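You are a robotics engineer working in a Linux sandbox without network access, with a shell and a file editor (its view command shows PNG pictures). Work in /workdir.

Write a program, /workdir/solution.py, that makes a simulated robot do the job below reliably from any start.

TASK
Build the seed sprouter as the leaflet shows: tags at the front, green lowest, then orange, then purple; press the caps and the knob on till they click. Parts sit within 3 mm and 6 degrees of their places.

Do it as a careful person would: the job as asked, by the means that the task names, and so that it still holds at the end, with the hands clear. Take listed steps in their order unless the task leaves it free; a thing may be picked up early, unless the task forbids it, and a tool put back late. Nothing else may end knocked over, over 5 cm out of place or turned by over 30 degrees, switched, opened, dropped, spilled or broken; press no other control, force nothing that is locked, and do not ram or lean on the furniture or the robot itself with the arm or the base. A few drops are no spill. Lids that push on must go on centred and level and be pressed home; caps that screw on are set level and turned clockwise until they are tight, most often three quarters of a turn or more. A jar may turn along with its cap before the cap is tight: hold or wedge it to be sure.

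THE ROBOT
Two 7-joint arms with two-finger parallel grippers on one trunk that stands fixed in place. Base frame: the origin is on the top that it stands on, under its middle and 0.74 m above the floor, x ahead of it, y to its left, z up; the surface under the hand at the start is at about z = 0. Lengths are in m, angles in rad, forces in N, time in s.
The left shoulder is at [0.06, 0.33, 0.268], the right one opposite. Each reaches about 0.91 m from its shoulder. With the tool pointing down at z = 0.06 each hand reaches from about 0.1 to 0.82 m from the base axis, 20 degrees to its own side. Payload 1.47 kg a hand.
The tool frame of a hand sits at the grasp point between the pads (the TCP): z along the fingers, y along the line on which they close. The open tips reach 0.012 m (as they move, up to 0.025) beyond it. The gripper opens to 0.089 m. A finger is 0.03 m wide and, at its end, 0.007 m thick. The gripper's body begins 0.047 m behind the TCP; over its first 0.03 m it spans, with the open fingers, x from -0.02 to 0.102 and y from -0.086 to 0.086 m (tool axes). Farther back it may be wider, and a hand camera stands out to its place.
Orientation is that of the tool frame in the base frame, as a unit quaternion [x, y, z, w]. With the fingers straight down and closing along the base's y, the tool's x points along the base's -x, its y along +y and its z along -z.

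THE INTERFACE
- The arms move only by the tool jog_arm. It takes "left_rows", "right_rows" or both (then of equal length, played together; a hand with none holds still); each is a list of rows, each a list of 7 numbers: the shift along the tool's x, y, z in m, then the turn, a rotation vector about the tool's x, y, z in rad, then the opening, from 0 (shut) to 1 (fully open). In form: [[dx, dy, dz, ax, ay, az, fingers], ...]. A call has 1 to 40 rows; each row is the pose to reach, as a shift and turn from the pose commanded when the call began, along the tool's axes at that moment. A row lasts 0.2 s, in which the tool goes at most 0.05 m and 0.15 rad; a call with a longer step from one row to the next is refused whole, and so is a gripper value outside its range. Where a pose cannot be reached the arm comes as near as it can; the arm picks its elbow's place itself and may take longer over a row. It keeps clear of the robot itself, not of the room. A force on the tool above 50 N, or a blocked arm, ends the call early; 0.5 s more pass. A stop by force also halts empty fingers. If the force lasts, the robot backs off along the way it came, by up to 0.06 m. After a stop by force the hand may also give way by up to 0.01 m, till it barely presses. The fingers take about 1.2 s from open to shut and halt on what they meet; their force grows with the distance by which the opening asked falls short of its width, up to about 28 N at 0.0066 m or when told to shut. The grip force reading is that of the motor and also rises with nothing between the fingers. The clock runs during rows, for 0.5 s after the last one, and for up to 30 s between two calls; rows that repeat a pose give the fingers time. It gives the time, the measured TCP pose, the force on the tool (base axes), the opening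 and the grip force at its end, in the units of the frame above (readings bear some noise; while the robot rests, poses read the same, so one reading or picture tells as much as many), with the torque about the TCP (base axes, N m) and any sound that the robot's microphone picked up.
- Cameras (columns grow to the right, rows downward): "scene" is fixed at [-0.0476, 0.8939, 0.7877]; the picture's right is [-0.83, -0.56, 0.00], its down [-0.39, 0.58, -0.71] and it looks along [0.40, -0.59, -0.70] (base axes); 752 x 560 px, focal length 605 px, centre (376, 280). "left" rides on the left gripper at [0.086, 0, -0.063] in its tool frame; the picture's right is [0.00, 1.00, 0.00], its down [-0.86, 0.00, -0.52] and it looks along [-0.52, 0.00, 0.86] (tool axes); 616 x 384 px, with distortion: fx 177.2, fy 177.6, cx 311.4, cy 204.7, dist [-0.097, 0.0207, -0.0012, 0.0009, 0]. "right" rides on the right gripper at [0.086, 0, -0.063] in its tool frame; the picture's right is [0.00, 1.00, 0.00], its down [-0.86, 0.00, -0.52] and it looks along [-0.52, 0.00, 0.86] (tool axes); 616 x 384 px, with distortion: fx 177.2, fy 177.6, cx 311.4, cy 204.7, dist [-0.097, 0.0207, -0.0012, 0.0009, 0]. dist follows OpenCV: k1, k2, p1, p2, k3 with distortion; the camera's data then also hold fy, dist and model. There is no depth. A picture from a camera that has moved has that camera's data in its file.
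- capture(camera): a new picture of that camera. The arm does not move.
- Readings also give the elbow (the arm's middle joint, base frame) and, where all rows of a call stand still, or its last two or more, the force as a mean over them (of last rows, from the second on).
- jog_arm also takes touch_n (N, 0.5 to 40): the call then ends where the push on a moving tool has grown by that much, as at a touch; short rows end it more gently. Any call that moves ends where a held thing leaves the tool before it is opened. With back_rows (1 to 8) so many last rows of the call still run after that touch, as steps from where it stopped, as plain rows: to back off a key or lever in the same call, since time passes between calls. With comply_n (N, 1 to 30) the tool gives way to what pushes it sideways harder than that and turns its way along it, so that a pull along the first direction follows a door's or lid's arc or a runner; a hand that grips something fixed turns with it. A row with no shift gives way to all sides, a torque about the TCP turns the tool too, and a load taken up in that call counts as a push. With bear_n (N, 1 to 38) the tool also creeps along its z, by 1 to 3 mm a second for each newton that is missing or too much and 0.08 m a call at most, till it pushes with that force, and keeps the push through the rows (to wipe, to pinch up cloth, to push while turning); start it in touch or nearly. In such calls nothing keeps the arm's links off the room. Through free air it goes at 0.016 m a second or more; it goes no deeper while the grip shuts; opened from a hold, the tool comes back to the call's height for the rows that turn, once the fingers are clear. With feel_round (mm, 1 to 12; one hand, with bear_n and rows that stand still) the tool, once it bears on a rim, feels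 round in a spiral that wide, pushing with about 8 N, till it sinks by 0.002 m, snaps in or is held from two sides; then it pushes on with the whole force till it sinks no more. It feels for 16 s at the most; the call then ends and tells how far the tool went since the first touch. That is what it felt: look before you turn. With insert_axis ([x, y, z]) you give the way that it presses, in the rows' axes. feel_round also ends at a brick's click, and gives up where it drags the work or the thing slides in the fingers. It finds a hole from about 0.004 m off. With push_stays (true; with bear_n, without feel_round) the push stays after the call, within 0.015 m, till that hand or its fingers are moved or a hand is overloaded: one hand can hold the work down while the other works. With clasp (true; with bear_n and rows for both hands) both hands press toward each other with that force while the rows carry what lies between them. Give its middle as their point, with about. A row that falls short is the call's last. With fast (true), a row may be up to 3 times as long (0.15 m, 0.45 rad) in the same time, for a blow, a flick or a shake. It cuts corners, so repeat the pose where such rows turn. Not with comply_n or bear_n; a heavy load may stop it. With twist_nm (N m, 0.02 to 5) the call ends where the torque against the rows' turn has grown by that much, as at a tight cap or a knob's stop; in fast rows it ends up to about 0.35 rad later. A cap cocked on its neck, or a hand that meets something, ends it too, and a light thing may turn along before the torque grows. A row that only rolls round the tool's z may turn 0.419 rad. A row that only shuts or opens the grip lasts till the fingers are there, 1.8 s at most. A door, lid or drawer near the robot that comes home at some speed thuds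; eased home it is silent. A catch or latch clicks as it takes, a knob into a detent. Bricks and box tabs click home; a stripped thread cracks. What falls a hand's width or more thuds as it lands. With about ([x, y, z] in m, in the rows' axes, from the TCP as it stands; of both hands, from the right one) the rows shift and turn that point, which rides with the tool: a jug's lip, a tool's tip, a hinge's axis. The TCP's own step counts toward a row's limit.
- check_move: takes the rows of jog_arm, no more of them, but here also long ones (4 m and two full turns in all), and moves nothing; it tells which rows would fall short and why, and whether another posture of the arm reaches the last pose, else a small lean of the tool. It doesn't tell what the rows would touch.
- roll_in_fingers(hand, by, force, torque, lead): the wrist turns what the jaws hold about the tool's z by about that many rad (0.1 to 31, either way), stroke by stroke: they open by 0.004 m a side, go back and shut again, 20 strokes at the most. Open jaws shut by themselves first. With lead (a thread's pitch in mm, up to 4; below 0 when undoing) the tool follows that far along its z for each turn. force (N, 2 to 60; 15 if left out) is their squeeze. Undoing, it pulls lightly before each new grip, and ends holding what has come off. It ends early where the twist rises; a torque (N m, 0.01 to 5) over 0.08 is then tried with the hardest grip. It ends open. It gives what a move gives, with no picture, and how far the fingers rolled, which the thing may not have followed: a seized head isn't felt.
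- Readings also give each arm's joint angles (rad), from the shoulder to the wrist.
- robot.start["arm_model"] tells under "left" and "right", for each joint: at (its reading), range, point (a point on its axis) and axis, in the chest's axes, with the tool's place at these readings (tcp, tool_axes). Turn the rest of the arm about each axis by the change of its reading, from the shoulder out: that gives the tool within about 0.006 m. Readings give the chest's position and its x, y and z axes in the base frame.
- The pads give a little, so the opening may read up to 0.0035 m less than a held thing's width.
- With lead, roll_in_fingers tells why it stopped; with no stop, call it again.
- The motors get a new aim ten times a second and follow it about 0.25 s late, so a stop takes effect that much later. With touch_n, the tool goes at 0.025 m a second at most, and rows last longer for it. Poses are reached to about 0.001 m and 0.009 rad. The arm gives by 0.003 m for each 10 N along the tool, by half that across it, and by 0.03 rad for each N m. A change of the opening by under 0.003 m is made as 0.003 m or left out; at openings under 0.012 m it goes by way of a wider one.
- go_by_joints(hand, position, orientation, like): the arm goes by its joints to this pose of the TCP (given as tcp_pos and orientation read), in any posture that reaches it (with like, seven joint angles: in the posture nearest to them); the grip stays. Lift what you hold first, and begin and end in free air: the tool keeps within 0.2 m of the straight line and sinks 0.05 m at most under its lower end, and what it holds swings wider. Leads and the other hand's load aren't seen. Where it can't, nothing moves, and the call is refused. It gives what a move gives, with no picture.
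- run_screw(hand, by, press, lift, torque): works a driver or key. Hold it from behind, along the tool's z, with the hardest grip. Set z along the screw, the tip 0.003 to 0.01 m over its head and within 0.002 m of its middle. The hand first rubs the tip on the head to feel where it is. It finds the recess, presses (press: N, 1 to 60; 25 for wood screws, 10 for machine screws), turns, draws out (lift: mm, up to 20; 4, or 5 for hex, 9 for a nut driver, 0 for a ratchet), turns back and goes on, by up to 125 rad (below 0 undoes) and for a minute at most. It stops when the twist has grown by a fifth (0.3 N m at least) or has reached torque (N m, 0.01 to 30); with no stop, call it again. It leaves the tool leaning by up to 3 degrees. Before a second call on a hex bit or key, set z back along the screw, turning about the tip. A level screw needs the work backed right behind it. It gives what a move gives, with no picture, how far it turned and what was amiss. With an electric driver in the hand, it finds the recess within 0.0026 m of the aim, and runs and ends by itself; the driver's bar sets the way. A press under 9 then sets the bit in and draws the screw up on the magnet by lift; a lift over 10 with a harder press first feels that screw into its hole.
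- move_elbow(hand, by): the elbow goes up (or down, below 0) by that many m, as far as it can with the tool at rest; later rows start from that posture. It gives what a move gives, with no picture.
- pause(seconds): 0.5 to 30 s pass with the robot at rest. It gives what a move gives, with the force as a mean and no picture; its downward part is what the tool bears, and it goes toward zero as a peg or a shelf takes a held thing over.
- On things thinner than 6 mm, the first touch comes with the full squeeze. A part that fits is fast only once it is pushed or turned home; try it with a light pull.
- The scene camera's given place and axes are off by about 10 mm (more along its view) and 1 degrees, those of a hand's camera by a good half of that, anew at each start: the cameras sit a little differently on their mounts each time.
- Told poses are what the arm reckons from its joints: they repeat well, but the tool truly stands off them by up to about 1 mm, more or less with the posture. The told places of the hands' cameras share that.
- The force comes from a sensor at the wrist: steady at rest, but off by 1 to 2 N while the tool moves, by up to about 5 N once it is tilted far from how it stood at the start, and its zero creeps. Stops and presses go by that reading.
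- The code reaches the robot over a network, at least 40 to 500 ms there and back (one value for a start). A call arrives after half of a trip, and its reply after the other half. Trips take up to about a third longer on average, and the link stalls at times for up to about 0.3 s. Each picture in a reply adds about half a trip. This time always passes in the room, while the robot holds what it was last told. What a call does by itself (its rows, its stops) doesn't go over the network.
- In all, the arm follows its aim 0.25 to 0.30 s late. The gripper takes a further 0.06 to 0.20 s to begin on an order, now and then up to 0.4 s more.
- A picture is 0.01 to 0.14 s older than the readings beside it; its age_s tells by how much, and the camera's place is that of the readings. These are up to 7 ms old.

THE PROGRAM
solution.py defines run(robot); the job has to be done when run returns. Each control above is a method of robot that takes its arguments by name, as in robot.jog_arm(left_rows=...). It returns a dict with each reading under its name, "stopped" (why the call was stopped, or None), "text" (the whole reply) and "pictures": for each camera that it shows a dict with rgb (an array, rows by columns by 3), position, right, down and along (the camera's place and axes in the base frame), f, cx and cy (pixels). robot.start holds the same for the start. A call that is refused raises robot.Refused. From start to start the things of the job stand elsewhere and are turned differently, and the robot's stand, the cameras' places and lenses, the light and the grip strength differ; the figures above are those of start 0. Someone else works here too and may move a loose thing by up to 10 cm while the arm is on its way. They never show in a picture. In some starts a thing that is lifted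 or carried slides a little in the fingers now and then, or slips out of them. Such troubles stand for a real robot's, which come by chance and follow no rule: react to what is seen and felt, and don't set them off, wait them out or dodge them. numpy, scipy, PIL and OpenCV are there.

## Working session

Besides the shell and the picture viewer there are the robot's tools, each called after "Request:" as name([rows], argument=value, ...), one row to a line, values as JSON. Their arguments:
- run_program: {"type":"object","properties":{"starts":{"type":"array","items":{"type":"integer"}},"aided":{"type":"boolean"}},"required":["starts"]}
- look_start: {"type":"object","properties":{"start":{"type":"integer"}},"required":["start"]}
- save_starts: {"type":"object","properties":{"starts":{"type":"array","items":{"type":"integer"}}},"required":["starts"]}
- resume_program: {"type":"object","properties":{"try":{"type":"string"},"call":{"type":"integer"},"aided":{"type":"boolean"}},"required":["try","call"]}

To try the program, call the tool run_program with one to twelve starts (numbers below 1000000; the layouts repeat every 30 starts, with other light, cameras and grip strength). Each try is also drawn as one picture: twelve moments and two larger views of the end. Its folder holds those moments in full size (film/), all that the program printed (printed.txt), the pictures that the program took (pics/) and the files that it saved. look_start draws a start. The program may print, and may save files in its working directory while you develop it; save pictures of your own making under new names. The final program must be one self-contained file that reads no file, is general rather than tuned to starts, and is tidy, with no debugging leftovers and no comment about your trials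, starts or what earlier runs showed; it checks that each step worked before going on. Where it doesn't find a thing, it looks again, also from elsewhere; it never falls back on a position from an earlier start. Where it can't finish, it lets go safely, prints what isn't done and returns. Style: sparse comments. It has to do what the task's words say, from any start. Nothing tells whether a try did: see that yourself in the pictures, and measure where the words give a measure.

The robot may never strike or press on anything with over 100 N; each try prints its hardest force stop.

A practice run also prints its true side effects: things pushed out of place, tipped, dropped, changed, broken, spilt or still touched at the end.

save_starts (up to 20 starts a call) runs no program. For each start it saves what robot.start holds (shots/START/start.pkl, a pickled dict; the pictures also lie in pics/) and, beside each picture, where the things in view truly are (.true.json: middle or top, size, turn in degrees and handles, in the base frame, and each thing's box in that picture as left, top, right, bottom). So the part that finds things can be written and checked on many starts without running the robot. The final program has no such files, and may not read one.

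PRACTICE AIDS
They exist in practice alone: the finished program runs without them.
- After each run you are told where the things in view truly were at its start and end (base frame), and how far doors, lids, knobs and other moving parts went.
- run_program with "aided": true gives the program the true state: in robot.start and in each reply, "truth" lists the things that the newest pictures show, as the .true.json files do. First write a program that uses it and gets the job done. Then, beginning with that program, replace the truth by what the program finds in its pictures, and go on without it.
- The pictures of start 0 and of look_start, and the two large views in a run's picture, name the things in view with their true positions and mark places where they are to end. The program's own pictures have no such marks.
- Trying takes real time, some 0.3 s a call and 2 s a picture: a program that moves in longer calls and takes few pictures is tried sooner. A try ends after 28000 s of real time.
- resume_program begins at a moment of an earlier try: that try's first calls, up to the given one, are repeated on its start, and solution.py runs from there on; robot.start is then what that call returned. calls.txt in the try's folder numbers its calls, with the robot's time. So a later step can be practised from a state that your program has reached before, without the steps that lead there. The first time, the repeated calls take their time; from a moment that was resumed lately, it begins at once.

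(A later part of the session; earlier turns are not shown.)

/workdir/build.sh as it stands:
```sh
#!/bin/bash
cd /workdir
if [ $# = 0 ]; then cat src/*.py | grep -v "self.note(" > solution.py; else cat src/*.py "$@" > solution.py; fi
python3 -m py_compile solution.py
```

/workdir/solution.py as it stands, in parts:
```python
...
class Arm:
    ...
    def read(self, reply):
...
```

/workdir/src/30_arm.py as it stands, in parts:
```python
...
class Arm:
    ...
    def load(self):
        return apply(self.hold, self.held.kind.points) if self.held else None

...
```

```bash
cd /workdir && ./build.sh && wc -l solution.py && awk 'length>100' solution.py; grep -nE "note\(|truth|open\(|pickle|import |print\(" solution.py; python3 - <<'E'
import ast,re,collections
src=open('/workdir/solution.py').read();tree=ast.parse(src)
cnt=collections.Counter(re.findall(r'[A-Za-z_]\w*',src))
names=[n.name for n in ast.walk(tree) if isinstance(n,(ast.FunctionDef,ast.ClassDef))]+[t.id for n in tree.body if isinstance(n,ast.Assign) for x in n.targets for t in ast.walk(x) if isinstance(t,ast.Name)]
print('unused',[n for n in names if cnt[n]<2])
for f in ast.walk(tree):
    if isinstance(f,ast.FunctionDef):
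        st={n.id for n in ast.walk(f) if isinstance(n,ast.Name) and isinstance(n.ctx,ast.Store)}|{a.arg for a in f.args.args}
        ld={n.id for n in ast.walk(f) if isinstance(n,ast.Name) and isinstance(n.ctx,ast.Load)}
        if st-ld-{'_','self'}: print(f.name,st-ld-{'_','self'})
E
grep -n "#" solution.py; cp solution.py solution_052.py; cp -r src src_052
```

```text
1857 solution.py
2:from collections import namedtuple
3:from contextlib import suppress
4:from functools import lru_cache
5:from itertools import product
7:import cv2
8:import numpy as np
9:from scipy.spatial.transform import Rotation
1744:            print("The %s is pressed down, but no click was heard." % thing.kind.name)
1813:            print("Setback: %s." % trouble)
1850:            print("The sprouter is built.")
1852:            print("Stopped: %s. Not done: %s." % (trouble, ", ".join(k.name for k, _ in todo)))
unused ['run']
83:# Colour changes met when crossing an edge from outside to inside.
183:# The rack's solid goes on into the table, so that depth in it counts from its top.
457:    # From afar, the orange tag cannot be told from the rack's wood.
652:        # With the upper arm upright, joints 1 and 3 share an axis.
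860:# The room is unknown beyond the table, so a hand looks from no farther out than this.
1319:    # This slanted grasp serves a part both lying and standing.
1488:# How far above its seat, in mm, a part may stop and still have entered it.
1720:            # A push on its rim could upset the stack.
```

Request:
run_program(starts=[196,197,198,199,200,201,202,203,204,205,206,208])

```text
start 196: the program ran to its end; ended at 1760 s after 737 calls; force stops 0; side effects: none; picture: runs/052_start196/film.png
truly, at the start (base frame, m): sprouter basin middle [0.399, 0.141, 0.023], turned -85.0 degrees; sprouting tray middle [0.331, 0.322, 0.021], turned -14.0 degrees; seed sieve middle [0.291, -0.014, 0.014], turned 102.0 degrees; sieve divider middle [0.417, -0.203, 0.017], turned -93.0 degrees; mung tag middle [0.501, -0.12, 0.019], turned -93.0 degrees; sprouting tray middle [0.498, 0.347, 0.021], turned -93.0 degrees; seed sieve middle [0.465, -0.015, 0.014], turned -90.0 degrees; sieve divider middle [0.457, -0.205, 0.017], turned -93.0 degrees; lentil tag middle [0.421, -0.116, 0.019], turned -93.0 degrees; seed sieve middle [0.279, -0.171, 0.014], turned -119.0 degrees; sieve divider middle [0.497, -0.207, 0.017], turned -93.0 degrees; radish tag middle [0.461, -0.118, 0.019], turned -93.0 degrees; sprouting tray middle [0.297, 0.501, 0.021], turned -94.0 degrees; sprouter lid middle [0.586, 0.523, 0.013], turned 99.0 degrees; siphon cap middle [0.211, 0.256, 0.008], turned 44.0 degrees; siphon cap middle [0.199, 0.075, 0.008], turned 101.0 degrees
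truly, at the end (base frame, m): sprouter basin middle [0.399, 0.141, 0.023], turned -85.0 degrees; sprouting tray middle [0.387, 0.139, 0.06], turned -85.0 degrees; seed sieve middle [0.399, 0.142, 0.092], turned -85.0 degrees; mung tag middle [0.322, 0.135, 0.064], turned -85.0 degrees; sprouting tray middle [0.387, 0.14, 0.095], turned -85.0 degrees; seed sieve middle [0.4, 0.141, 0.057], turned -85.0 degrees; lentil tag middle [0.322, 0.135, 0.099], turned -85.0 degrees; seed sieve middle [0.4, 0.141, 0.127], turned -85.0 degrees; radish tag middle [0.322, 0.134, 0.134], turned -85.0 degrees; sprouting tray middle [0.387, 0.14, 0.13], turned -85.0 degrees; sprouter lid middle [0.4, 0.14, 0.157], turned 5.0 degrees; siphon cap middle [0.428, 0.117, 0.091], turned 159.0 degrees; siphon cap middle [0.428, 0.117, 0.126], turned 163.0 degrees; siphon cap middle [0.427, 0.117, 0.056], turned -110.0 degrees; lid knob middle [0.4, 0.14, 0.167], turned -9.0 degrees; slotted parts board middle [0.457, -0.18, 0.007], turned -92.0 degrees
Setback: the orange tag left the fingers.
Setback: the tray left the fingers.
Setback: the cap is not where it was.
Setback: the cap has shifted in the fingers.
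Setback: the purple tag left the fingers.
The sprouter is built.

start 197: the program ran to its end; ended at 1085 s after 512 calls; force stops 0; side effects: none; picture: runs/052_start197/film.png
truly, at the start (base frame, m): sprouter basin middle [0.431, -0.254, 0.023], turned 24.0 degrees; sprouting tray middle [0.298, -0.061, 0.021], turned -89.0 degrees; seed sieve middle [0.262, -0.422, 0.014], turned 98.0 degrees; sieve divider middle [0.478, -0.628, 0.017], turned -69.0 degrees; mung tag middle [0.521, -0.518, 0.019], turned -69.0 degrees; sprouting tray middle [0.47, -0.05, 0.021], turned -96.0 degrees; seed sieve middle [0.476, -0.418, 0.014], turned -91.0 degrees; sieve divider middle [0.515, -0.613, 0.017], turned -69.0 degrees; lentil tag middle [0.446, -0.547, 0.019], turned -69.0 degrees; seed sieve middle [0.229, -0.568, 0.014], turned -108.0 degrees; sieve divider middle [0.552, -0.599, 0.017], turned -69.0 degrees; radish tag middle [0.484, -0.532, 0.019], turned -69.0 degrees; sprouting tray middle [0.198, 0.121, 0.021], turned -42.0 degrees; sprouter lid middle [0.51, 0.139, 0.013], turned 13.0 degrees; siphon cap middle [0.35, -0.383, 0.008], turned -70.0 degrees; siphon cap middle [0.23, -0.268, 0.008], turned 137.0 degrees
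truly, at the end (base frame, m): sprouter basin middle [0.431, -0.254, 0.023], turned 24.0 degrees; sprouting tray middle [0.436, -0.266, 0.095], turned 24.0 degrees; seed sieve middle [0.431, -0.254, 0.092], turned 24.0 degrees; sieve divider middle [0.432, -0.254, 0.13], turned 24.0 degrees; mung tag middle [0.463, -0.326, 0.064], turned 24.0 degrees; sprouting tray middle [0.437, -0.266, 0.06], turned 24.0 degrees; seed sieve middle [0.432, -0.254, 0.057], turned 24.0 degrees; sieve divider middle [0.431, -0.254, 0.095], turned 24.0 degrees; lentil tag middle [0.463, -0.325, 0.099], turned 24.0 degrees; seed sieve middle [0.431, -0.254, 0.127], turned 24.0 degrees; sieve divider middle [0.432, -0.254, 0.06], turned 24.0 degrees; radish tag middle [0.463, -0.325, 0.134], turned 24.0 degrees; sprouting tray middle [0.436, -0.266, 0.13], turned 24.0 degrees; sprouter lid middle [0.431, -0.254, 0.157], turned 24.0 degrees; siphon cap middle [0.444, -0.22, 0.126], turned -70.0 degrees; siphon cap middle [0.445, -0.22, 0.056], turned -52.0 degrees
The sprouter is built.

start 198: the program ran to its end; ended at 1196 s after 592 calls; force stops 0; side effects: none; picture: runs/052_start198/film.png
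truly, at the start (base frame, m): sprouter basin middle [0.322, -0.048, 0.023], turned -7.0 degrees; sprouting tray middle [0.22, 0.191, 0.021], turned 90.0 degrees; seed sieve middle [0.104, -0.15, 0.014], turned 27.0 degrees; sieve divider middle [0.401, -0.457, 0.017], turned -67.0 degrees; mung tag middle [0.441, -0.346, 0.019], turned -67.0 degrees; sprouting tray middle [0.388, 0.125, 0.021], turned -90.0 degrees; seed sieve middle [0.374, -0.206, 0.014], turned -99.0 degrees; sieve divider middle [0.438, -0.442, 0.017], turned -67.0 degrees; lentil tag middle [0.367, -0.377, 0.019], turned -67.0 degrees; seed sieve middle [0.233, -0.367, 0.014], turned -97.0 degrees; sieve divider middle [0.474, -0.426, 0.017], turned -67.0 degrees; radish tag middle [0.404, -0.361, 0.019], turned -67.0 degrees; sprouting tray middle [0.273, 0.357, 0.021], turned -48.0 degrees; sprouter lid middle [0.554, 0.272, 0.013], turned 93.0 degrees; siphon cap middle [0.261, -0.265, 0.008], turned -90.0 degrees; siphon cap middle [0.158, 0.06, 0.008], turned 5.0 degrees
truly, at the end (base frame, m): sprouter basin middle [0.322, -0.048, 0.023], turned -7.0 degrees; sprouting tray middle [0.321, -0.061, 0.095], turned -8.0 degrees; seed sieve middle [0.322, -0.049, 0.092], turned -8.0 degrees; mung tag middle [0.312, -0.124, 0.064], turned -8.0 degrees; sprouting tray middle [0.321, -0.06, 0.06], turned -8.0 degrees; seed sieve middle [0.323, -0.048, 0.057], turned -8.0 degrees; lentil tag middle [0.313, -0.126, 0.099], turned -8.0 degrees; seed sieve middle [0.323, -0.048, 0.127], turned -8.0 degrees; radish tag middle [0.312, -0.126, 0.134], turned -7.0 degrees; sprouting tray middle [0.321, -0.061, 0.13], turned -8.0 degrees; sprouter lid middle [0.322, -0.048, 0.157], turned 82.0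 degrees; lid knob middle [0.322, -0.048, 0.167], turned 123.0 degrees; slotted parts board middle [0.432, -0.417, 0.007], turned -67.0 degrees
Setback: the green tag left the fingers.
The sprouter is built.

start 199: the program ran to its end; ended at 1467 s after 556 calls; force stops 0; side effects: none; picture: runs/052_start199/film.png
truly, at the start (base frame, m): sprouter basin middle [0.388, 0.095, 0.023], turned -49.0 degrees; sprouting tray middle [0.323, 0.276, 0.021], turned 138.0 degrees; seed sieve middle [0.229, 0.033, 0.014], turned -127.0 degrees; sieve divider middle [0.142, -0.216, 0.017], turned -126.0 degrees; mung tag middle [0.258, -0.193, 0.019], turned -126.0 degrees; sprouting tray middle [0.543, 0.164, 0.021], turned -138.0 degrees; seed sieve middle [0.294, -0.088, 0.014], turned -128.0 degrees; sieve divider middle [0.174, -0.24, 0.017], turned -126.0 degrees; lentil tag middle [0.193, -0.146, 0.019], turned -126.0 degrees; seed sieve middle [0.089, 0.094, 0.014], turned -154.0 degrees; sieve divider middle [0.206, -0.263, 0.017], turned -126.0 degrees; radish tag middle [0.225, -0.169, 0.019], turned -126.0 degrees; sprouting tray middle [0.466, 0.467, 0.021], turned -63.0 degrees; sprouter lid middle [0.683, 0.439, 0.013], turned -147.0 degrees; siphon cap middle [0.421, -0.049, 0.008], turned -58.0 degrees; siphon cap middle [0.653, 0.189, 0.008], turned 164.0 degrees
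truly, at the end (base frame, m): sprouter basin middle [0.388, 0.095, 0.023], turned -49.0 degrees; sprouting tray middle [0.379, 0.087, 0.095], turned -49.0 degrees; seed sieve middle [0.389, 0.095, 0.057], turned -49.0 degrees; sieve divider middle [0.389, 0.095, 0.06], turned 131.0 degrees; mung tag middle [0.329, 0.044, 0.064], turned 131.0 degrees; sprouting tray middle [0.379, 0.087, 0.06], turned -49.0 degrees; seed sieve middle [0.388, 0.096, 0.092], turned -49.0 degrees; sieve divider middle [0.388, 0.096, 0.095], turned 131.0 degrees; lentil tag middle [0.329, 0.044, 0.099], turned -49.0 degrees; seed sieve middle [0.388, 0.094, 0.127], turned -49.0 degrees; sieve divider middle [0.388, 0.094, 0.13], turned 130.0 degrees; radish tag middle [0.329, 0.044, 0.134], turned 131.0 degrees; sprouting tray middle [0.378, 0.087, 0.13], turned -49.0 degrees; sprouter lid middle [0.387, 0.095, 0.157], turned 131.0 degrees; siphon cap middle [0.424, 0.092, 0.126], turned 156.0 degrees; siphon cap middle [0.425, 0.092, 0.091], turned -159.0 degrees
Setback: the sieve left the fingers.
The sprouter is built.

start 200: the program ran to its end; ended at 1588 s after 730 calls; force stops 0; side effects: none; picture: runs/052_start200/film.png
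truly, at the start (base frame, m): sprouter basin middle [0.41, -0.05, 0.023], turned -90.0 degrees; sprouting tray middle [0.236, 0.116, 0.021], turned -109.0 degrees; seed sieve middle [0.162, -0.186, 0.014], turned -61.0 degrees; sieve divider middle [0.52, -0.438, 0.017], turned -88.0 degrees; mung tag middle [0.596, -0.348, 0.019], turned -88.0 degrees; sprouting tray middle [0.489, 0.121, 0.021], turned -89.0 degrees; seed sieve middle [0.506, -0.197, 0.014], turned -93.0 degrees; sieve divider middle [0.559, -0.436, 0.017], turned -88.0 degrees; lentil tag middle [0.516, -0.351, 0.019], turned -88.0 degrees; seed sieve middle [0.312, -0.311, 0.014], turned -75.0 degrees; sieve divider middle [0.599, -0.435, 0.017], turned -88.0 degrees; radish tag middle [0.556, -0.349, 0.019], turned -88.0 degrees; sprouting tray middle [0.347, 0.337, 0.021], turned -20.0 degrees; sprouter lid middle [0.511, 0.27, 0.013], turned 93.0 degrees; siphon cap middle [0.284, -0.034, 0.008], turned 117.0 degrees; siphon cap middle [0.331, -0.155, 0.008], turned -142.0 degrees
truly, at the end (base frame, m): sprouter basin middle [0.41, -0.05, 0.023], turned -90.0 degrees; sprouting tray middle [0.398, -0.05, 0.095], turned -90.0 degrees; seed sieve middle [0.411, -0.05, 0.127], turned -91.0 degrees; sieve divider middle [0.411, -0.05, 0.06], turned -90.0 degrees; mung tag middle [0.332, -0.051, 0.064], turned 90.0 degrees; sprouting tray middle [0.398, -0.05, 0.06], turned -90.0 degrees; seed sieve middle [0.411, -0.05, 0.057], turned -90.0 degrees; sieve divider middle [0.411, -0.05, 0.095], turned -90.0 degrees; lentil tag middle [0.333, -0.05, 0.099], turned -90.0 degrees; seed sieve middle [0.411, -0.05, 0.092], turned -90.0 degrees; sieve divider middle [0.411, -0.05, 0.13], turned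 -91.0 degrees; radish tag middle [0.334, -0.05, 0.134], turned -91.0 degrees; sprouting tray middle [0.398, -0.05, 0.13], turned -91.0 degrees; sprouter lid middle [0.41, -0.051, 0.157], turned -1.0 degrees; siphon cap middle [0.436, -0.076, 0.056], turned -150.0 degrees; siphon cap middle [0.437, -0.077, 0.091], turned -158.0 degrees
Setback: the green tag left the fingers.
Setback: the fingers missed the sieve.
Setback: the lid does not go in.
The sprouter is built.

start 201: the program ran to its end; ended at 1358 s after 591 calls; force stops 0; side effects: none; picture: runs/052_start201/film.png
truly, at the start (base frame, m): sprouter basin middle [0.367, 0.142, 0.023], turned -91.0 degrees; sprouting tray middle [0.327, 0.296, 0.021], turned -88.0 degrees; seed sieve middle [0.197, 0.107, 0.014], turned -58.0 degrees; sieve divider middle [0.457, -0.274, 0.017], turned -75.0 degrees; mung tag middle [0.511, -0.169, 0.019], turned -75.0 degrees; sprouting tray middle [0.507, 0.352, 0.021], turned -4.0 degrees; seed sieve middle [0.5, -0.038, 0.014], turned -166.0 degrees; sieve divider middle [0.495, -0.263, 0.017], turned -75.0 degrees; lentil tag middle [0.434, -0.19, 0.019], turned -75.0 degrees; seed sieve middle [0.302, -0.089, 0.014], turned -83.0 degrees; sieve divider middle [0.534, -0.253, 0.017], turned -75.0 degrees; radish tag middle [0.472, -0.179, 0.019], turned -75.0 degrees; sprouting tray middle [0.266, 0.5, 0.021], turned -66.0 degrees; sprouter lid middle [0.486, 0.549, 0.013], turned 165.0 degrees; siphon cap middle [0.273, -0.003, 0.008], turned -167.0 degrees; siphon cap middle [0.149, 0.308, 0.008], turned 89.0 degrees
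truly, at the end (base frame, m): sprouter basin middle [0.367, 0.142, 0.023], turned -91.0 degrees; sprouting tray middle [0.355, 0.143, 0.06], turned -91.0 degrees; seed sieve middle [0.367, 0.144, 0.057], turned -91.0 degrees; mung tag middle [0.289, 0.145, 0.064], turned 89.0 degrees; sprouting tray middle [0.355, 0.143, 0.095], turned -91.0 degrees; seed sieve middle [0.368, 0.143, 0.092], turned -91.0 degrees; lentil tag middle [0.289, 0.145, 0.099], turned -91.0 degrees; seed sieve middle [0.368, 0.143, 0.127], turned -91.0 degrees; sieve divider middle [0.367, 0.143, 0.13], turned 88.0 degrees; radish tag middle [0.289, 0.145, 0.134], turned -91.0 degrees; sprouting tray middle [0.355, 0.143, 0.13], turned -91.0 degrees; sprouter lid middle [0.367, 0.143, 0.157], turned 89.0 degrees; siphon cap middle [0.393, 0.117, 0.091], turned 110.0 degrees; siphon cap middle [0.392, 0.116, 0.126], turned 144.0 degrees; lid knob middle [0.367, 0.143, 0.167], turned 99.0 degrees; slotted parts board middle [0.488, -0.239, 0.007], turned -75.0 degrees
Setback: no way to take the cap.
Setback: no way to take the cap.
Setback: no way to take the cap.
The sprouter is built.

start 202: the program ran to its end; ended at 1376 s after 594 calls; force stops 0; side effects: none; picture: runs/052_start202/film.png
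truly, at the start (base frame, m): sprouter basin middle [0.389, 0.224, 0.023], turned -91.0 degrees; sprouting tray middle [0.215, 0.34, 0.021], turned -103.0 degrees; seed sieve middle [0.162, 0.093, 0.014], turned -157.0 degrees; sieve divider middle [0.416, -0.131, 0.017], turned -101.0 degrees; mung tag middle [0.51, -0.06, 0.019], turned -101.0 degrees; sprouting tray middle [0.459, 0.473, 0.021], turned -91.0 degrees; seed sieve middle [0.338, 0.078, 0.014], turned -94.0 degrees; sieve divider middle [0.455, -0.138, 0.017], turned -101.0 degrees; lentil tag middle [0.432, -0.045, 0.019], turned -101.0 degrees; seed sieve middle [0.303, -0.091, 0.014], turned -122.0 degrees; sieve divider middle [0.494, -0.145, 0.017], turned -101.0 degrees; radish tag middle [0.471, -0.053, 0.019], turned -101.0 degrees; sprouting tray middle [0.167, 0.548, 0.021], turned -124.0 degrees; sprouter lid middle [0.496, 0.657, 0.013], turned -159.0 degrees; siphon cap middle [0.517, 0.35, 0.008], turned -136.0 degrees; siphon cap middle [0.266, 0.227, 0.008], turned -78.0 degrees
truly, at the end (base frame, m): sprouter basin middle [0.389, 0.224, 0.023], turned -91.0 degrees; sprouting tray middle [0.376, 0.225, 0.06], turned -91.0 degrees; seed sieve middle [0.389, 0.225, 0.092], turned -91.0 degrees; sieve divider middle [0.389, 0.224, 0.06], turned -91.0 degrees; mung tag middle [0.31, 0.227, 0.064], turned -91.0 degrees; sprouting tray middle [0.376, 0.225, 0.095], turned -91.0 degrees; seed sieve middle [0.389, 0.225, 0.057], turned -91.0 degrees; sieve divider middle [0.388, 0.225, 0.095], turned 89.0 degrees; lentil tag middle [0.31, 0.226, 0.099], turned -91.0 degrees; seed sieve middle [0.388, 0.225, 0.127], turned -91.0 degrees; sieve divider middle [0.388, 0.225, 0.13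], turned -91.0 degrees; radish tag middle [0.309, 0.226, 0.134], turned -91.0 degrees; sprouting tray middle [0.375, 0.225, 0.13], turned -91.0 degrees; sprouter lid middle [0.387, 0.225, 0.157], turned 89.0 degrees; siphon cap middle [0.413, 0.198, 0.126], turned -116.0 degrees; siphon cap middle [0.414, 0.198, 0.091], turned -150.0 degrees
Setback: the divider does not go in.
The sprouter is built.

start 203: the program ran to its end; ended at 1321 s after 581 calls; force stops 0; side effects: none; picture: runs/052_start203/film.png
truly, at the start (base frame, m): sprouter basin middle [0.382, 0.112, 0.023], turned -128.0 degrees; sprouting tray middle [0.33, 0.414, 0.021], turned -161.0 degrees; seed sieve middle [0.196, 0.01, 0.014], turned 46.0 degrees; sieve divider middle [0.152, -0.23, 0.017], turned -141.0 degrees; mung tag middle [0.27, -0.239, 0.019], turned -141.0 degrees; sprouting tray middle [0.586, 0.188, 0.021], turned -121.0 degrees; seed sieve middle [0.327, -0.1, 0.014], turned -135.0 degrees; sieve divider middle [0.177, -0.262, 0.017], turned -141.0 degrees; lentil tag middle [0.22, -0.176, 0.019], turned -141.0 degrees; seed sieve middle [0.067, -0.135, 0.014], turned -18.0 degrees; sieve divider middle [0.202, -0.293, 0.017], turned -141.0 degrees; radish tag middle [0.245, -0.207, 0.019], turned -141.0 degrees; sprouting tray middle [0.484, 0.531, 0.021], turned 38.0 degrees; sprouter lid middle [0.706, 0.384, 0.013], turned 162.0 degrees; siphon cap middle [0.51, 0.071, 0.008], turned -11.0 degrees; siphon cap middle [0.538, 0.339, 0.008], turned 121.0 degrees
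truly, at the end (base frame, m): sprouter basin middle [0.382, 0.112, 0.023], turned -128.0 degrees; sprouting tray middle [0.372, 0.121, 0.095], turned -128.0 degrees; seed sieve middle [0.382, 0.113, 0.057], turned -128.0 degrees; sieve divider middle [0.382, 0.112, 0.06], turned -128.0 degrees; mung tag middle [0.321, 0.161, 0.064], turned -128.0 degrees; sprouting tray middle [0.372, 0.12, 0.06], turned -128.0 degrees; seed sieve middle [0.382, 0.113, 0.092], turned -128.0 degrees; sieve divider middle [0.382, 0.113, 0.095], turned -129.0 degrees; lentil tag middle [0.32, 0.162, 0.099], turned -128.0 degrees; seed sieve middle [0.382, 0.114, 0.127], turned -128.0 degrees; sieve divider middle [0.382, 0.114, 0.13], turned -128.0 degrees; radish tag middle [0.32, 0.162, 0.134], turned -128.0 degrees; sprouting tray middle [0.372, 0.121, 0.13], turned -128.0 degrees; sprouter lid middle [0.381, 0.113, 0.157], turned 52.0 degrees; siphon cap middle [0.386, 0.077, 0.126], turned 159.0 degrees; lid knob middle [0.381, 0.113, 0.167], turned -88.0 degrees
The sprouter is built.

start 204: the program ran to its end; ended at 3270 s after 1147 calls; force stops 0; side effects: none; picture: runs/052_start204/film.png
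truly, at the start (base frame, m): sprouter basin middle [0.413, 0.173, 0.023], turned 91.0 degrees; sprouting tray middle [0.313, 0.325, 0.021], turned -90.0 degrees; seed sieve middle [0.311, 0.012, 0.014], turned 170.0 degrees; sieve divider middle [0.427, -0.215, 0.017], turned -107.0 degrees; mung tag middle [0.528, -0.155, 0.019], turned -107.0 degrees; sprouting tray middle [0.527, 0.344, 0.021], turned -106.0 degrees; seed sieve middle [0.464, -0.006, 0.014], turned -155.0 degrees; sieve divider middle [0.465, -0.227, 0.017], turned -107.0 degrees; lentil tag middle [0.451, -0.132, 0.019], turned -107.0 degrees; seed sieve middle [0.262, -0.16, 0.014], turned -103.0 degrees; sieve divider middle [0.503, -0.238, 0.017], turned -107.0 degrees; radish tag middle [0.49, -0.143, 0.019], turned -107.0 degrees; sprouting tray middle [0.304, 0.508, 0.021], turned -118.0 degrees; sprouter lid middle [0.601, 0.559, 0.013], turned -172.0 degrees; siphon cap middle [0.14, 0.237, 0.008], turned 151.0 degrees; siphon cap middle [0.183, 0.135, 0.008], turned -166.0 degrees
truly, at the end (base frame, m): sprouter basin middle [0.413, 0.173, 0.023], turned 91.0 degrees; sprouting tray middle [0.425, 0.173, 0.06], turned 92.0 degrees; seed sieve middle [0.413, 0.172, 0.092], turned 92.0 degrees; sieve divider middle [0.414, 0.174, 0.06], turned -88.0 degrees; mung tag middle [0.49, 0.175, 0.064], turned 92.0 degrees; sprouting tray middle [0.425, 0.173, 0.095], turned 92.0 degrees; seed sieve middle [0.414, 0.173, 0.057], turned 92.0 degrees; sieve divider middle [0.413, 0.172, 0.095], turned -88.0 degrees; lentil tag middle [0.491, 0.175, 0.099], turned 92.0 degrees; seed sieve middle [0.412, 0.172, 0.127], turned 91.0 degrees; sieve divider middle [0.412, 0.172, 0.13], turned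 92.0 degrees; radish tag middle [0.49, 0.174, 0.134], turned 92.0 degrees; sprouting tray middle [0.424, 0.172, 0.13], turned 92.0 degrees; sprouter lid middle [0.412, 0.172, 0.157], turned -88.0 degrees; lid knob middle [0.412, 0.172, 0.167], turned -91.0 degrees; slotted parts board middle [0.546, -0.224, 0.007], turned -72.0 degrees
Setback: the cap left the fingers.
Setback: the fingers met something above the cap.
Setback: the fingers met something above the cap.
Setback: the fingers met something above the cap.
Setback: the fingers met something above the cap.
Setback: the tray left the fingers.
Setback: the sieve does not go in.
Setback: the green tag does not go in.
Setback: the fingers met something above the cap.
Setback: the fingers met something above the cap.
Setback: the fingers met something above the cap.
Setback: the fingers met something above the cap.
Setback: the fingers met something above the cap.
Setback: the fingers met something above the cap.
Setback: the fingers met something above the cap.
Setback: the fingers met something above the cap.
Setback: the fingers met something above the cap.
Setback: the fingers met something above the cap.
Setback: the fingers met something above the cap.
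Setback: the fingers met something above the cap.
Setback: the fingers met something above the cap.
Setback: the fingers met something above the cap.
Setback: the fingers met something above the cap.
Setback: the fingers met something above the cap.
Setback: the fingers met something above the cap.
Setback: the fingers met something above the cap.
Setback: the fingers met something above the cap.
Setback: the fingers met something above the cap.
The sprouter is built.

start 205: the program ran to its end; ended at 1434 s after 633 calls; force stops 0; side effects: none; picture: runs/052_start205/film.png
truly, at the start (base frame, m): sprouter basin middle [0.471, 0.157, 0.023], turned 2.0 degrees; sprouting tray middle [0.199, 0.251, 0.021], turned -100.0 degrees; seed sieve middle [0.294, 0.009, 0.014], turned -82.0 degrees; sieve divider middle [0.417, -0.239, 0.017], turned -103.0 degrees; mung tag middle [0.514, -0.172, 0.019], turned -103.0 degrees; sprouting tray middle [0.487, 0.323, 0.021], turned -80.0 degrees; seed sieve middle [0.468, -0.025, 0.014], turned 43.0 degrees; sieve divider middle [0.456, -0.248, 0.017], turned -103.0 degrees; lentil tag middle [0.436, -0.154, 0.019], turned -103.0 degrees; seed sieve middle [0.306, -0.151, 0.014], turned -95.0 degrees; sieve divider middle [0.495, -0.257, 0.017], turned -103.0 degrees; radish tag middle [0.475, -0.163, 0.019], turned -103.0 degrees; sprouting tray middle [0.204, 0.431, 0.021], turned -112.0 degrees; sprouter lid middle [0.522, 0.492, 0.013], turned -28.0 degrees; siphon cap middle [0.345, 0.194, 0.008], turned -11.0 degrees; siphon cap middle [0.304, 0.122, 0.008], turned -79.0 degrees
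truly, at the end (base frame, m): sprouter basin middle [0.471, 0.157, 0.023], turned 2.0 degrees; sprouting tray middle [0.472, 0.145, 0.095], turned 2.0 degrees; seed sieve middle [0.472, 0.156, 0.092], turned 2.0 degrees; mung tag middle [0.474, 0.079, 0.064], turned -177.0 degrees; sprouting tray middle [0.472, 0.145, 0.06], turned 2.0 degrees; seed sieve middle [0.471, 0.157, 0.057], turned 2.0 degrees; lentil tag middle [0.475, 0.08, 0.099], turned -178.0 degrees; seed sieve middle [0.473, 0.157, 0.127], turned 3.0 degrees; radish tag middle [0.475, 0.079, 0.134], turned 3.0 degrees; sprouting tray middle [0.472, 0.144, 0.13], turned 3.0 degrees; sprouter lid middle [0.472, 0.157, 0.157], turned 92.0 degrees; lid knob middle [0.472, 0.157, 0.167], turned -37.0 degrees; slotted parts board middle [0.461, -0.224, 0.007], turned -103.0 degrees
Setback: the cap left the fingers.
Setback: the cap left the fingers.
The sprouter is built.

start 206: the program ran to its end; ended at 1176 s after 559 calls; force stops 0; side effects: none; picture: runs/052_start206/film.png
truly, at the start (base frame, m): sprouter basin middle [0.41, 0.05, 0.023], turned -90.0 degrees; sprouting tray middle [0.266, 0.237, 0.021], turned 0.0 degrees; seed sieve middle [0.32, -0.128, 0.014], turned -104.0 degrees; sieve divider middle [0.496, -0.34, 0.017], turned -101.0 degrees; mung tag middle [0.591, -0.27, 0.019], turned -101.0 degrees; sprouting tray middle [0.443, 0.227, 0.021], turned -79.0 degrees; seed sieve middle [0.467, -0.115, 0.014], turned -82.0 degrees; sieve divider middle [0.535, -0.347, 0.017], turned -101.0 degrees; lentil tag middle [0.513, -0.254, 0.019], turned -101.0 degrees; seed sieve middle [0.366, -0.27, 0.014], turned -70.0 degrees; sieve divider middle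 [0.575, -0.355, 0.017], turned -101.0 degrees; radish tag middle [0.552, -0.262, 0.019], turned -101.0 degrees; sprouting tray middle [0.215, 0.456, 0.021], turned 92.0 degrees; sprouter lid middle [0.621, 0.4, 0.013], turned 123.0 degrees; siphon cap middle [0.247, 0.139, 0.008], turned -11.0 degrees; siphon cap middle [0.297, -0.028, 0.008], turned 120.0 degrees
truly, at the end (base frame, m): sprouter basin middle [0.41, 0.05, 0.023], turned -90.0 degrees; sprouting tray middle [0.399, 0.05, 0.095], turned -90.0 degrees; seed sieve middle [0.411, 0.05, 0.092], turned -90.0 degrees; mung tag middle [0.333, 0.049, 0.064], turned 90.0 degrees; sprouting tray middle [0.398, 0.05, 0.06], turned -90.0 degrees; seed sieve middle [0.411, 0.05, 0.057], turned -90.0 degrees; lentil tag middle [0.333, 0.049, 0.099], turned 90.0 degrees; seed sieve middle [0.411, 0.05, 0.127], turned -90.0 degrees; sieve divider middle [0.411, 0.049, 0.13], turned -90.0 degrees; radish tag middle [0.333, 0.049, 0.134], turned 90.0 degrees; sprouting tray middle [0.399, 0.049, 0.13], turned -90.0 degrees; sprouter lid middle [0.411, 0.05, 0.157], turned 90.0 degrees; siphon cap middle [0.437, 0.024, 0.091], turned 160.0 degrees; siphon cap middle [0.437, 0.023, 0.126], turned -162.0 degrees; lid knob middle [0.411, 0.05, 0.167], turned -34.0 degrees; slotted parts board middle [0.54, -0.323, 0.007], turned -101.0 degrees
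The sprouter is built.

start 208: the program ran to its end; ended at 1239 s after 581 calls; force stops 0; side effects: none; picture: runs/052_start208/film.png
truly, at the start (base frame, m): sprouter basin middle [0.417, 0.254, 0.023], turned -93.0 degrees; sprouting tray middle [0.258, 0.408, 0.021], turned 89.0 degrees; seed sieve middle [0.315, 0.085, 0.014], turned -90.0 degrees; sieve divider middle [0.42, -0.078, 0.017], turned -107.0 degrees; mung tag middle [0.522, -0.019, 0.019], turned -107.0 degrees; sprouting tray middle [0.48, 0.462, 0.021], turned -96.0 degrees; seed sieve middle [0.478, 0.104, 0.014], turned 86.0 degrees; sieve divider middle [0.458, -0.09, 0.017], turned -107.0 degrees; lentil tag middle [0.446, 0.005, 0.019], turned -107.0 degrees; seed sieve middle [0.27, -0.094, 0.014], turned -74.0 degrees; sieve divider middle [0.497, -0.102, 0.017], turned -107.0 degrees; radish tag middle [0.484, -0.007, 0.019], turned -107.0 degrees; sprouting tray middle [0.218, 0.612, 0.021], turned -150.0 degrees; sprouter lid middle [0.397, 0.654, 0.013], turned 157.0 degrees; siphon cap middle [0.195, 0.295, 0.008], turned 58.0 degrees; siphon cap middle [0.195, 0.13, 0.008], turned 14.0 degrees
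truly, at the end (base frame, m): sprouter basin middle [0.417, 0.254, 0.023], turned -93.0 degrees; sprouting tray middle [0.405, 0.255, 0.095], turned -93.0 degrees; seed sieve middle [0.418, 0.254, 0.092], turned -93.0 degrees; mung tag middle [0.338, 0.258, 0.064], turned -93.0 degrees; sprouting tray middle [0.405, 0.255, 0.06], turned -93.0 degrees; seed sieve middle [0.418, 0.254, 0.057], turned -93.0 degrees; sieve divider middle [0.418, 0.254, 0.095], turned -93.0 degrees; lentil tag middle [0.34, 0.258, 0.099], turned -93.0 degrees; seed sieve middle [0.418, 0.254, 0.127], turned -93.0 degrees; sieve divider middle [0.418, 0.254, 0.13], turned -93.0 degrees; radish tag middle [0.339, 0.258, 0.134], turned -93.0 degrees; sprouting tray middle [0.405, 0.254, 0.13], turned -93.0 degrees; sprouter lid middle [0.417, 0.253, 0.157], turned 87.0 degrees; siphon cap middle [0.442, 0.227, 0.056], turned 143.0 degrees; siphon cap middle [0.442, 0.227, 0.091], turned 154.0 degrees; lid knob middle [0.417, 0.253, 0.167], turned 154.0 degrees
The sprouter is built.
```

View /workdir/runs/052_start204/film.png

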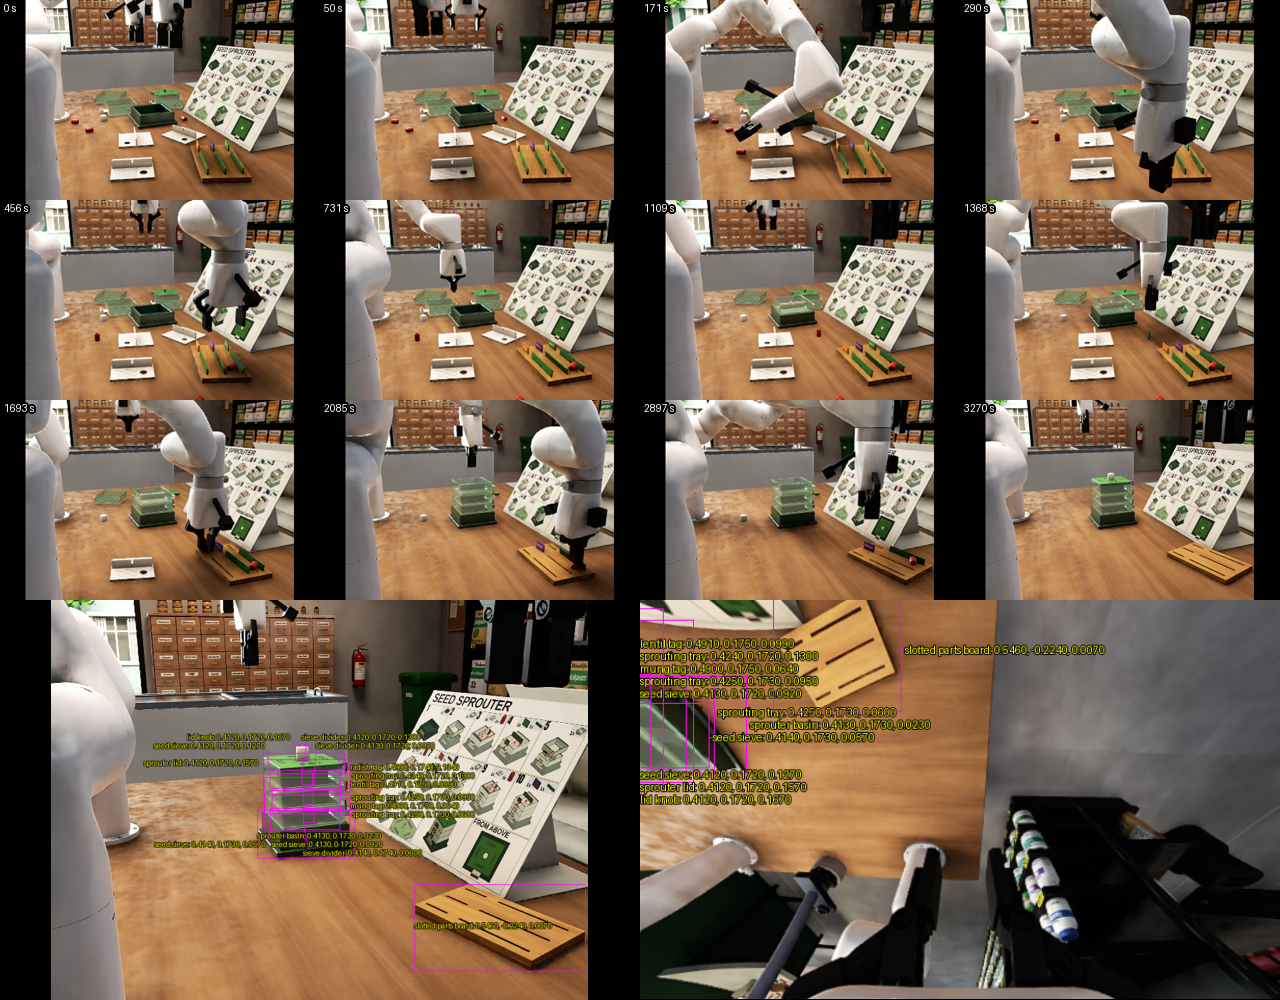

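```bash
cd /workdir; ls runs/052_start204 runs/052_start204/film; ls runs/052_start204/pics | grep png | tr '\n' ' ' | cut -c1-300; cat runs/052_start204/pics/$(ls runs/052_start204/pics | grep json | tail -1) | tr -d ' \n' | cut -c1-500
```

```text
runs/052_start204:
calls.txt
film
film.png
pics
printed.txt
solution.py

runs/052_start204/film:
00_0s.png
01_50s.png
02_171s.png
03_290s.png
04_456s.png
05_731s.png
06_1109s.png
07_1368s.png
08_1693s.png
09_2085s.png
10_2897s.png
11_3270s.png
000_left.png 000_right.png 000_scene.png 008_left.png 010_left.png 013_left.png 017_left.png 020_right.png 024_right.png 026_right.png 032_right.png 035_left.png 037_left.png 040_left.png 042_left.png 048_right.png 051_right.png 055_right.png 057_right.png 061_left.png 064_left.png 066_left.png 081_
{"position":[0.5406,-0.3428,0.145],"right":[-0.7371,0.6597,0.1463],"down":[0.6213,0.5764,0.5308],"along":[0.2659,0.4822,-0.8347],"f":177.2,"cx":311.4,"cy":204.7,"fy":177.6,"dist":[-0.097,0.0207,-0.0012,0.0009,0],"model":"radial","age_s":0.045}
```

```bash
cd /workdir && cat > t204.py <<'E'
import cv2,json,glob,sys,numpy as np
d='runs/'+sys.argv[1];a,b=float(sys.argv[2]),float(sys.argv[3]);C=np.array([float(x) for x in sys.argv[4:7]]);R=float(sys.argv[7]);st=int(sys.argv[8]) if len(sys.argv)>8 else 1
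T={int(l.split()[0]):float(l.split()[1]) for l in open(d+'/calls.txt') if l[0].isdigit()}
ims=[]
for f in sorted(glob.glob(d+'/pics/*_[lr]*.png'),key=lambda f:int(f.split('/')[-1].split('_')[0])):
    n=int(f.split('/')[-1].split('_')[0])
    if not a<=T.get(n,0)<=b: continue
    j=json.load(open(f[:-3]+'json'));g=np.linspace(R,-R,160)
    P=C+np.stack([*np.meshgrid(g,g,indexing='ij'),np.zeros((160,160))],-1)
    q=(P-j['position'])@np.array([j['right'],j['down'],j['along']]).T
    if q[80,80,2]<.03: continue
    uv=cv2.projectPoints(q.reshape(-1,3),np.zeros(3),np.zeros(3),np.array([[j['f'],0,j['cx']],[0,j['fy'],j['cy']],[0,0,1]]),np.array(j['dist']))[0].reshape(160,160,2)
    im=cv2.remap(cv2.imread(f),np.float32(uv),None,cv2.INTER_CUBIC);cv2.putText(im,'%d t%d'%(n,T.get(n,0)),(2,12),0,.45,(255,255,255),1);ims.append(im)
ims=ims[::st][:32];ims+=[ims[0]*0]*(-len(ims)%8);print(len(ims))
cv2.imwrite('v/a.png',np.vstack([np.hstack(ims[i:i+8]) for i in range(0,len(ims),8)]))
E
python3 t204.py 052_start204 420 740 0.5 -0.215 0.013 0.14; grep -c capture runs/052_start204/calls.txt; grep -n capture runs/052_start204/calls.txt | head -5
```

```text
32
256
6:6 10.8 s capture
8:8 15.6 s capture
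10:10 19.8 s capture
13:13 26.0 s capture
15:15 29.8 s capture
```

View /workdir/v/a.png

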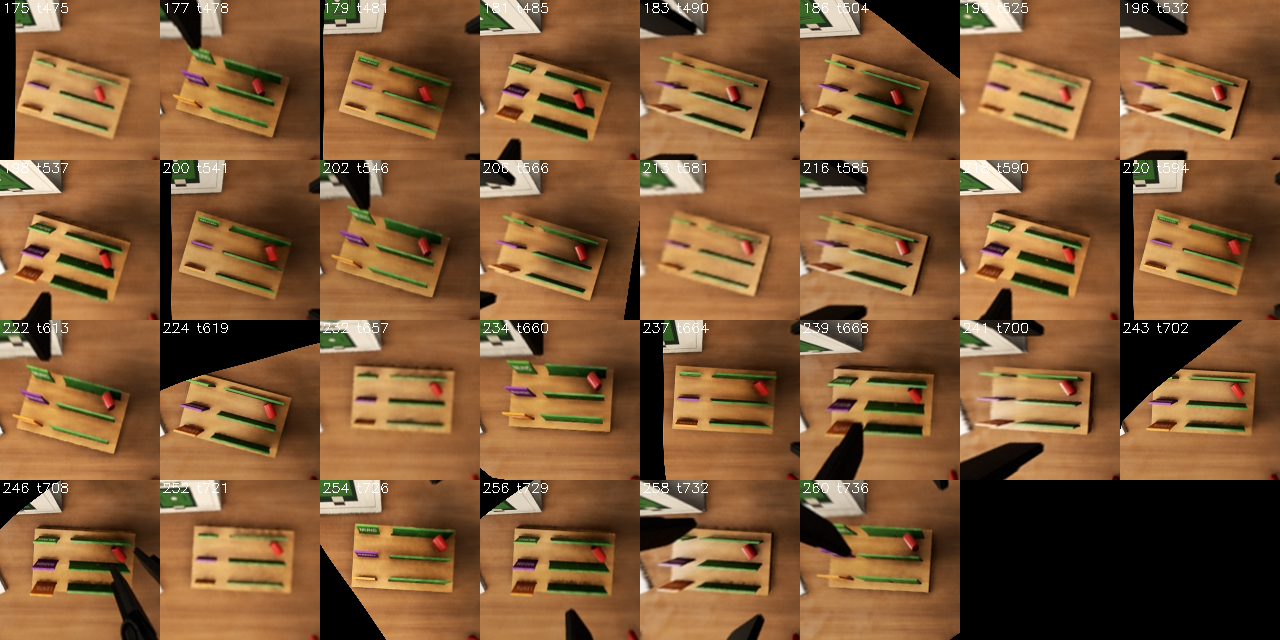

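```bash
cd /workdir && python3 t204.py 052_start204 1960 3100 0.53 -0.235 0.013 0.11 3; sed -n 222,232p runs/052_start204/calls.txt | tr '\n' ';'
```

```text
32
222 613.9 s go_by_joints;223 619.1 s jog_arm;224 619.5 s capture;225 621.9 s jog_arm;226 622.3 s capture;227 623.9 s jog_arm;228 626.6 s jog_arm;229 627.9 s jog_arm;230 630.0 s jog_arm;231 649.1 s jog_arm;232 657.7 s jog_arm;
```

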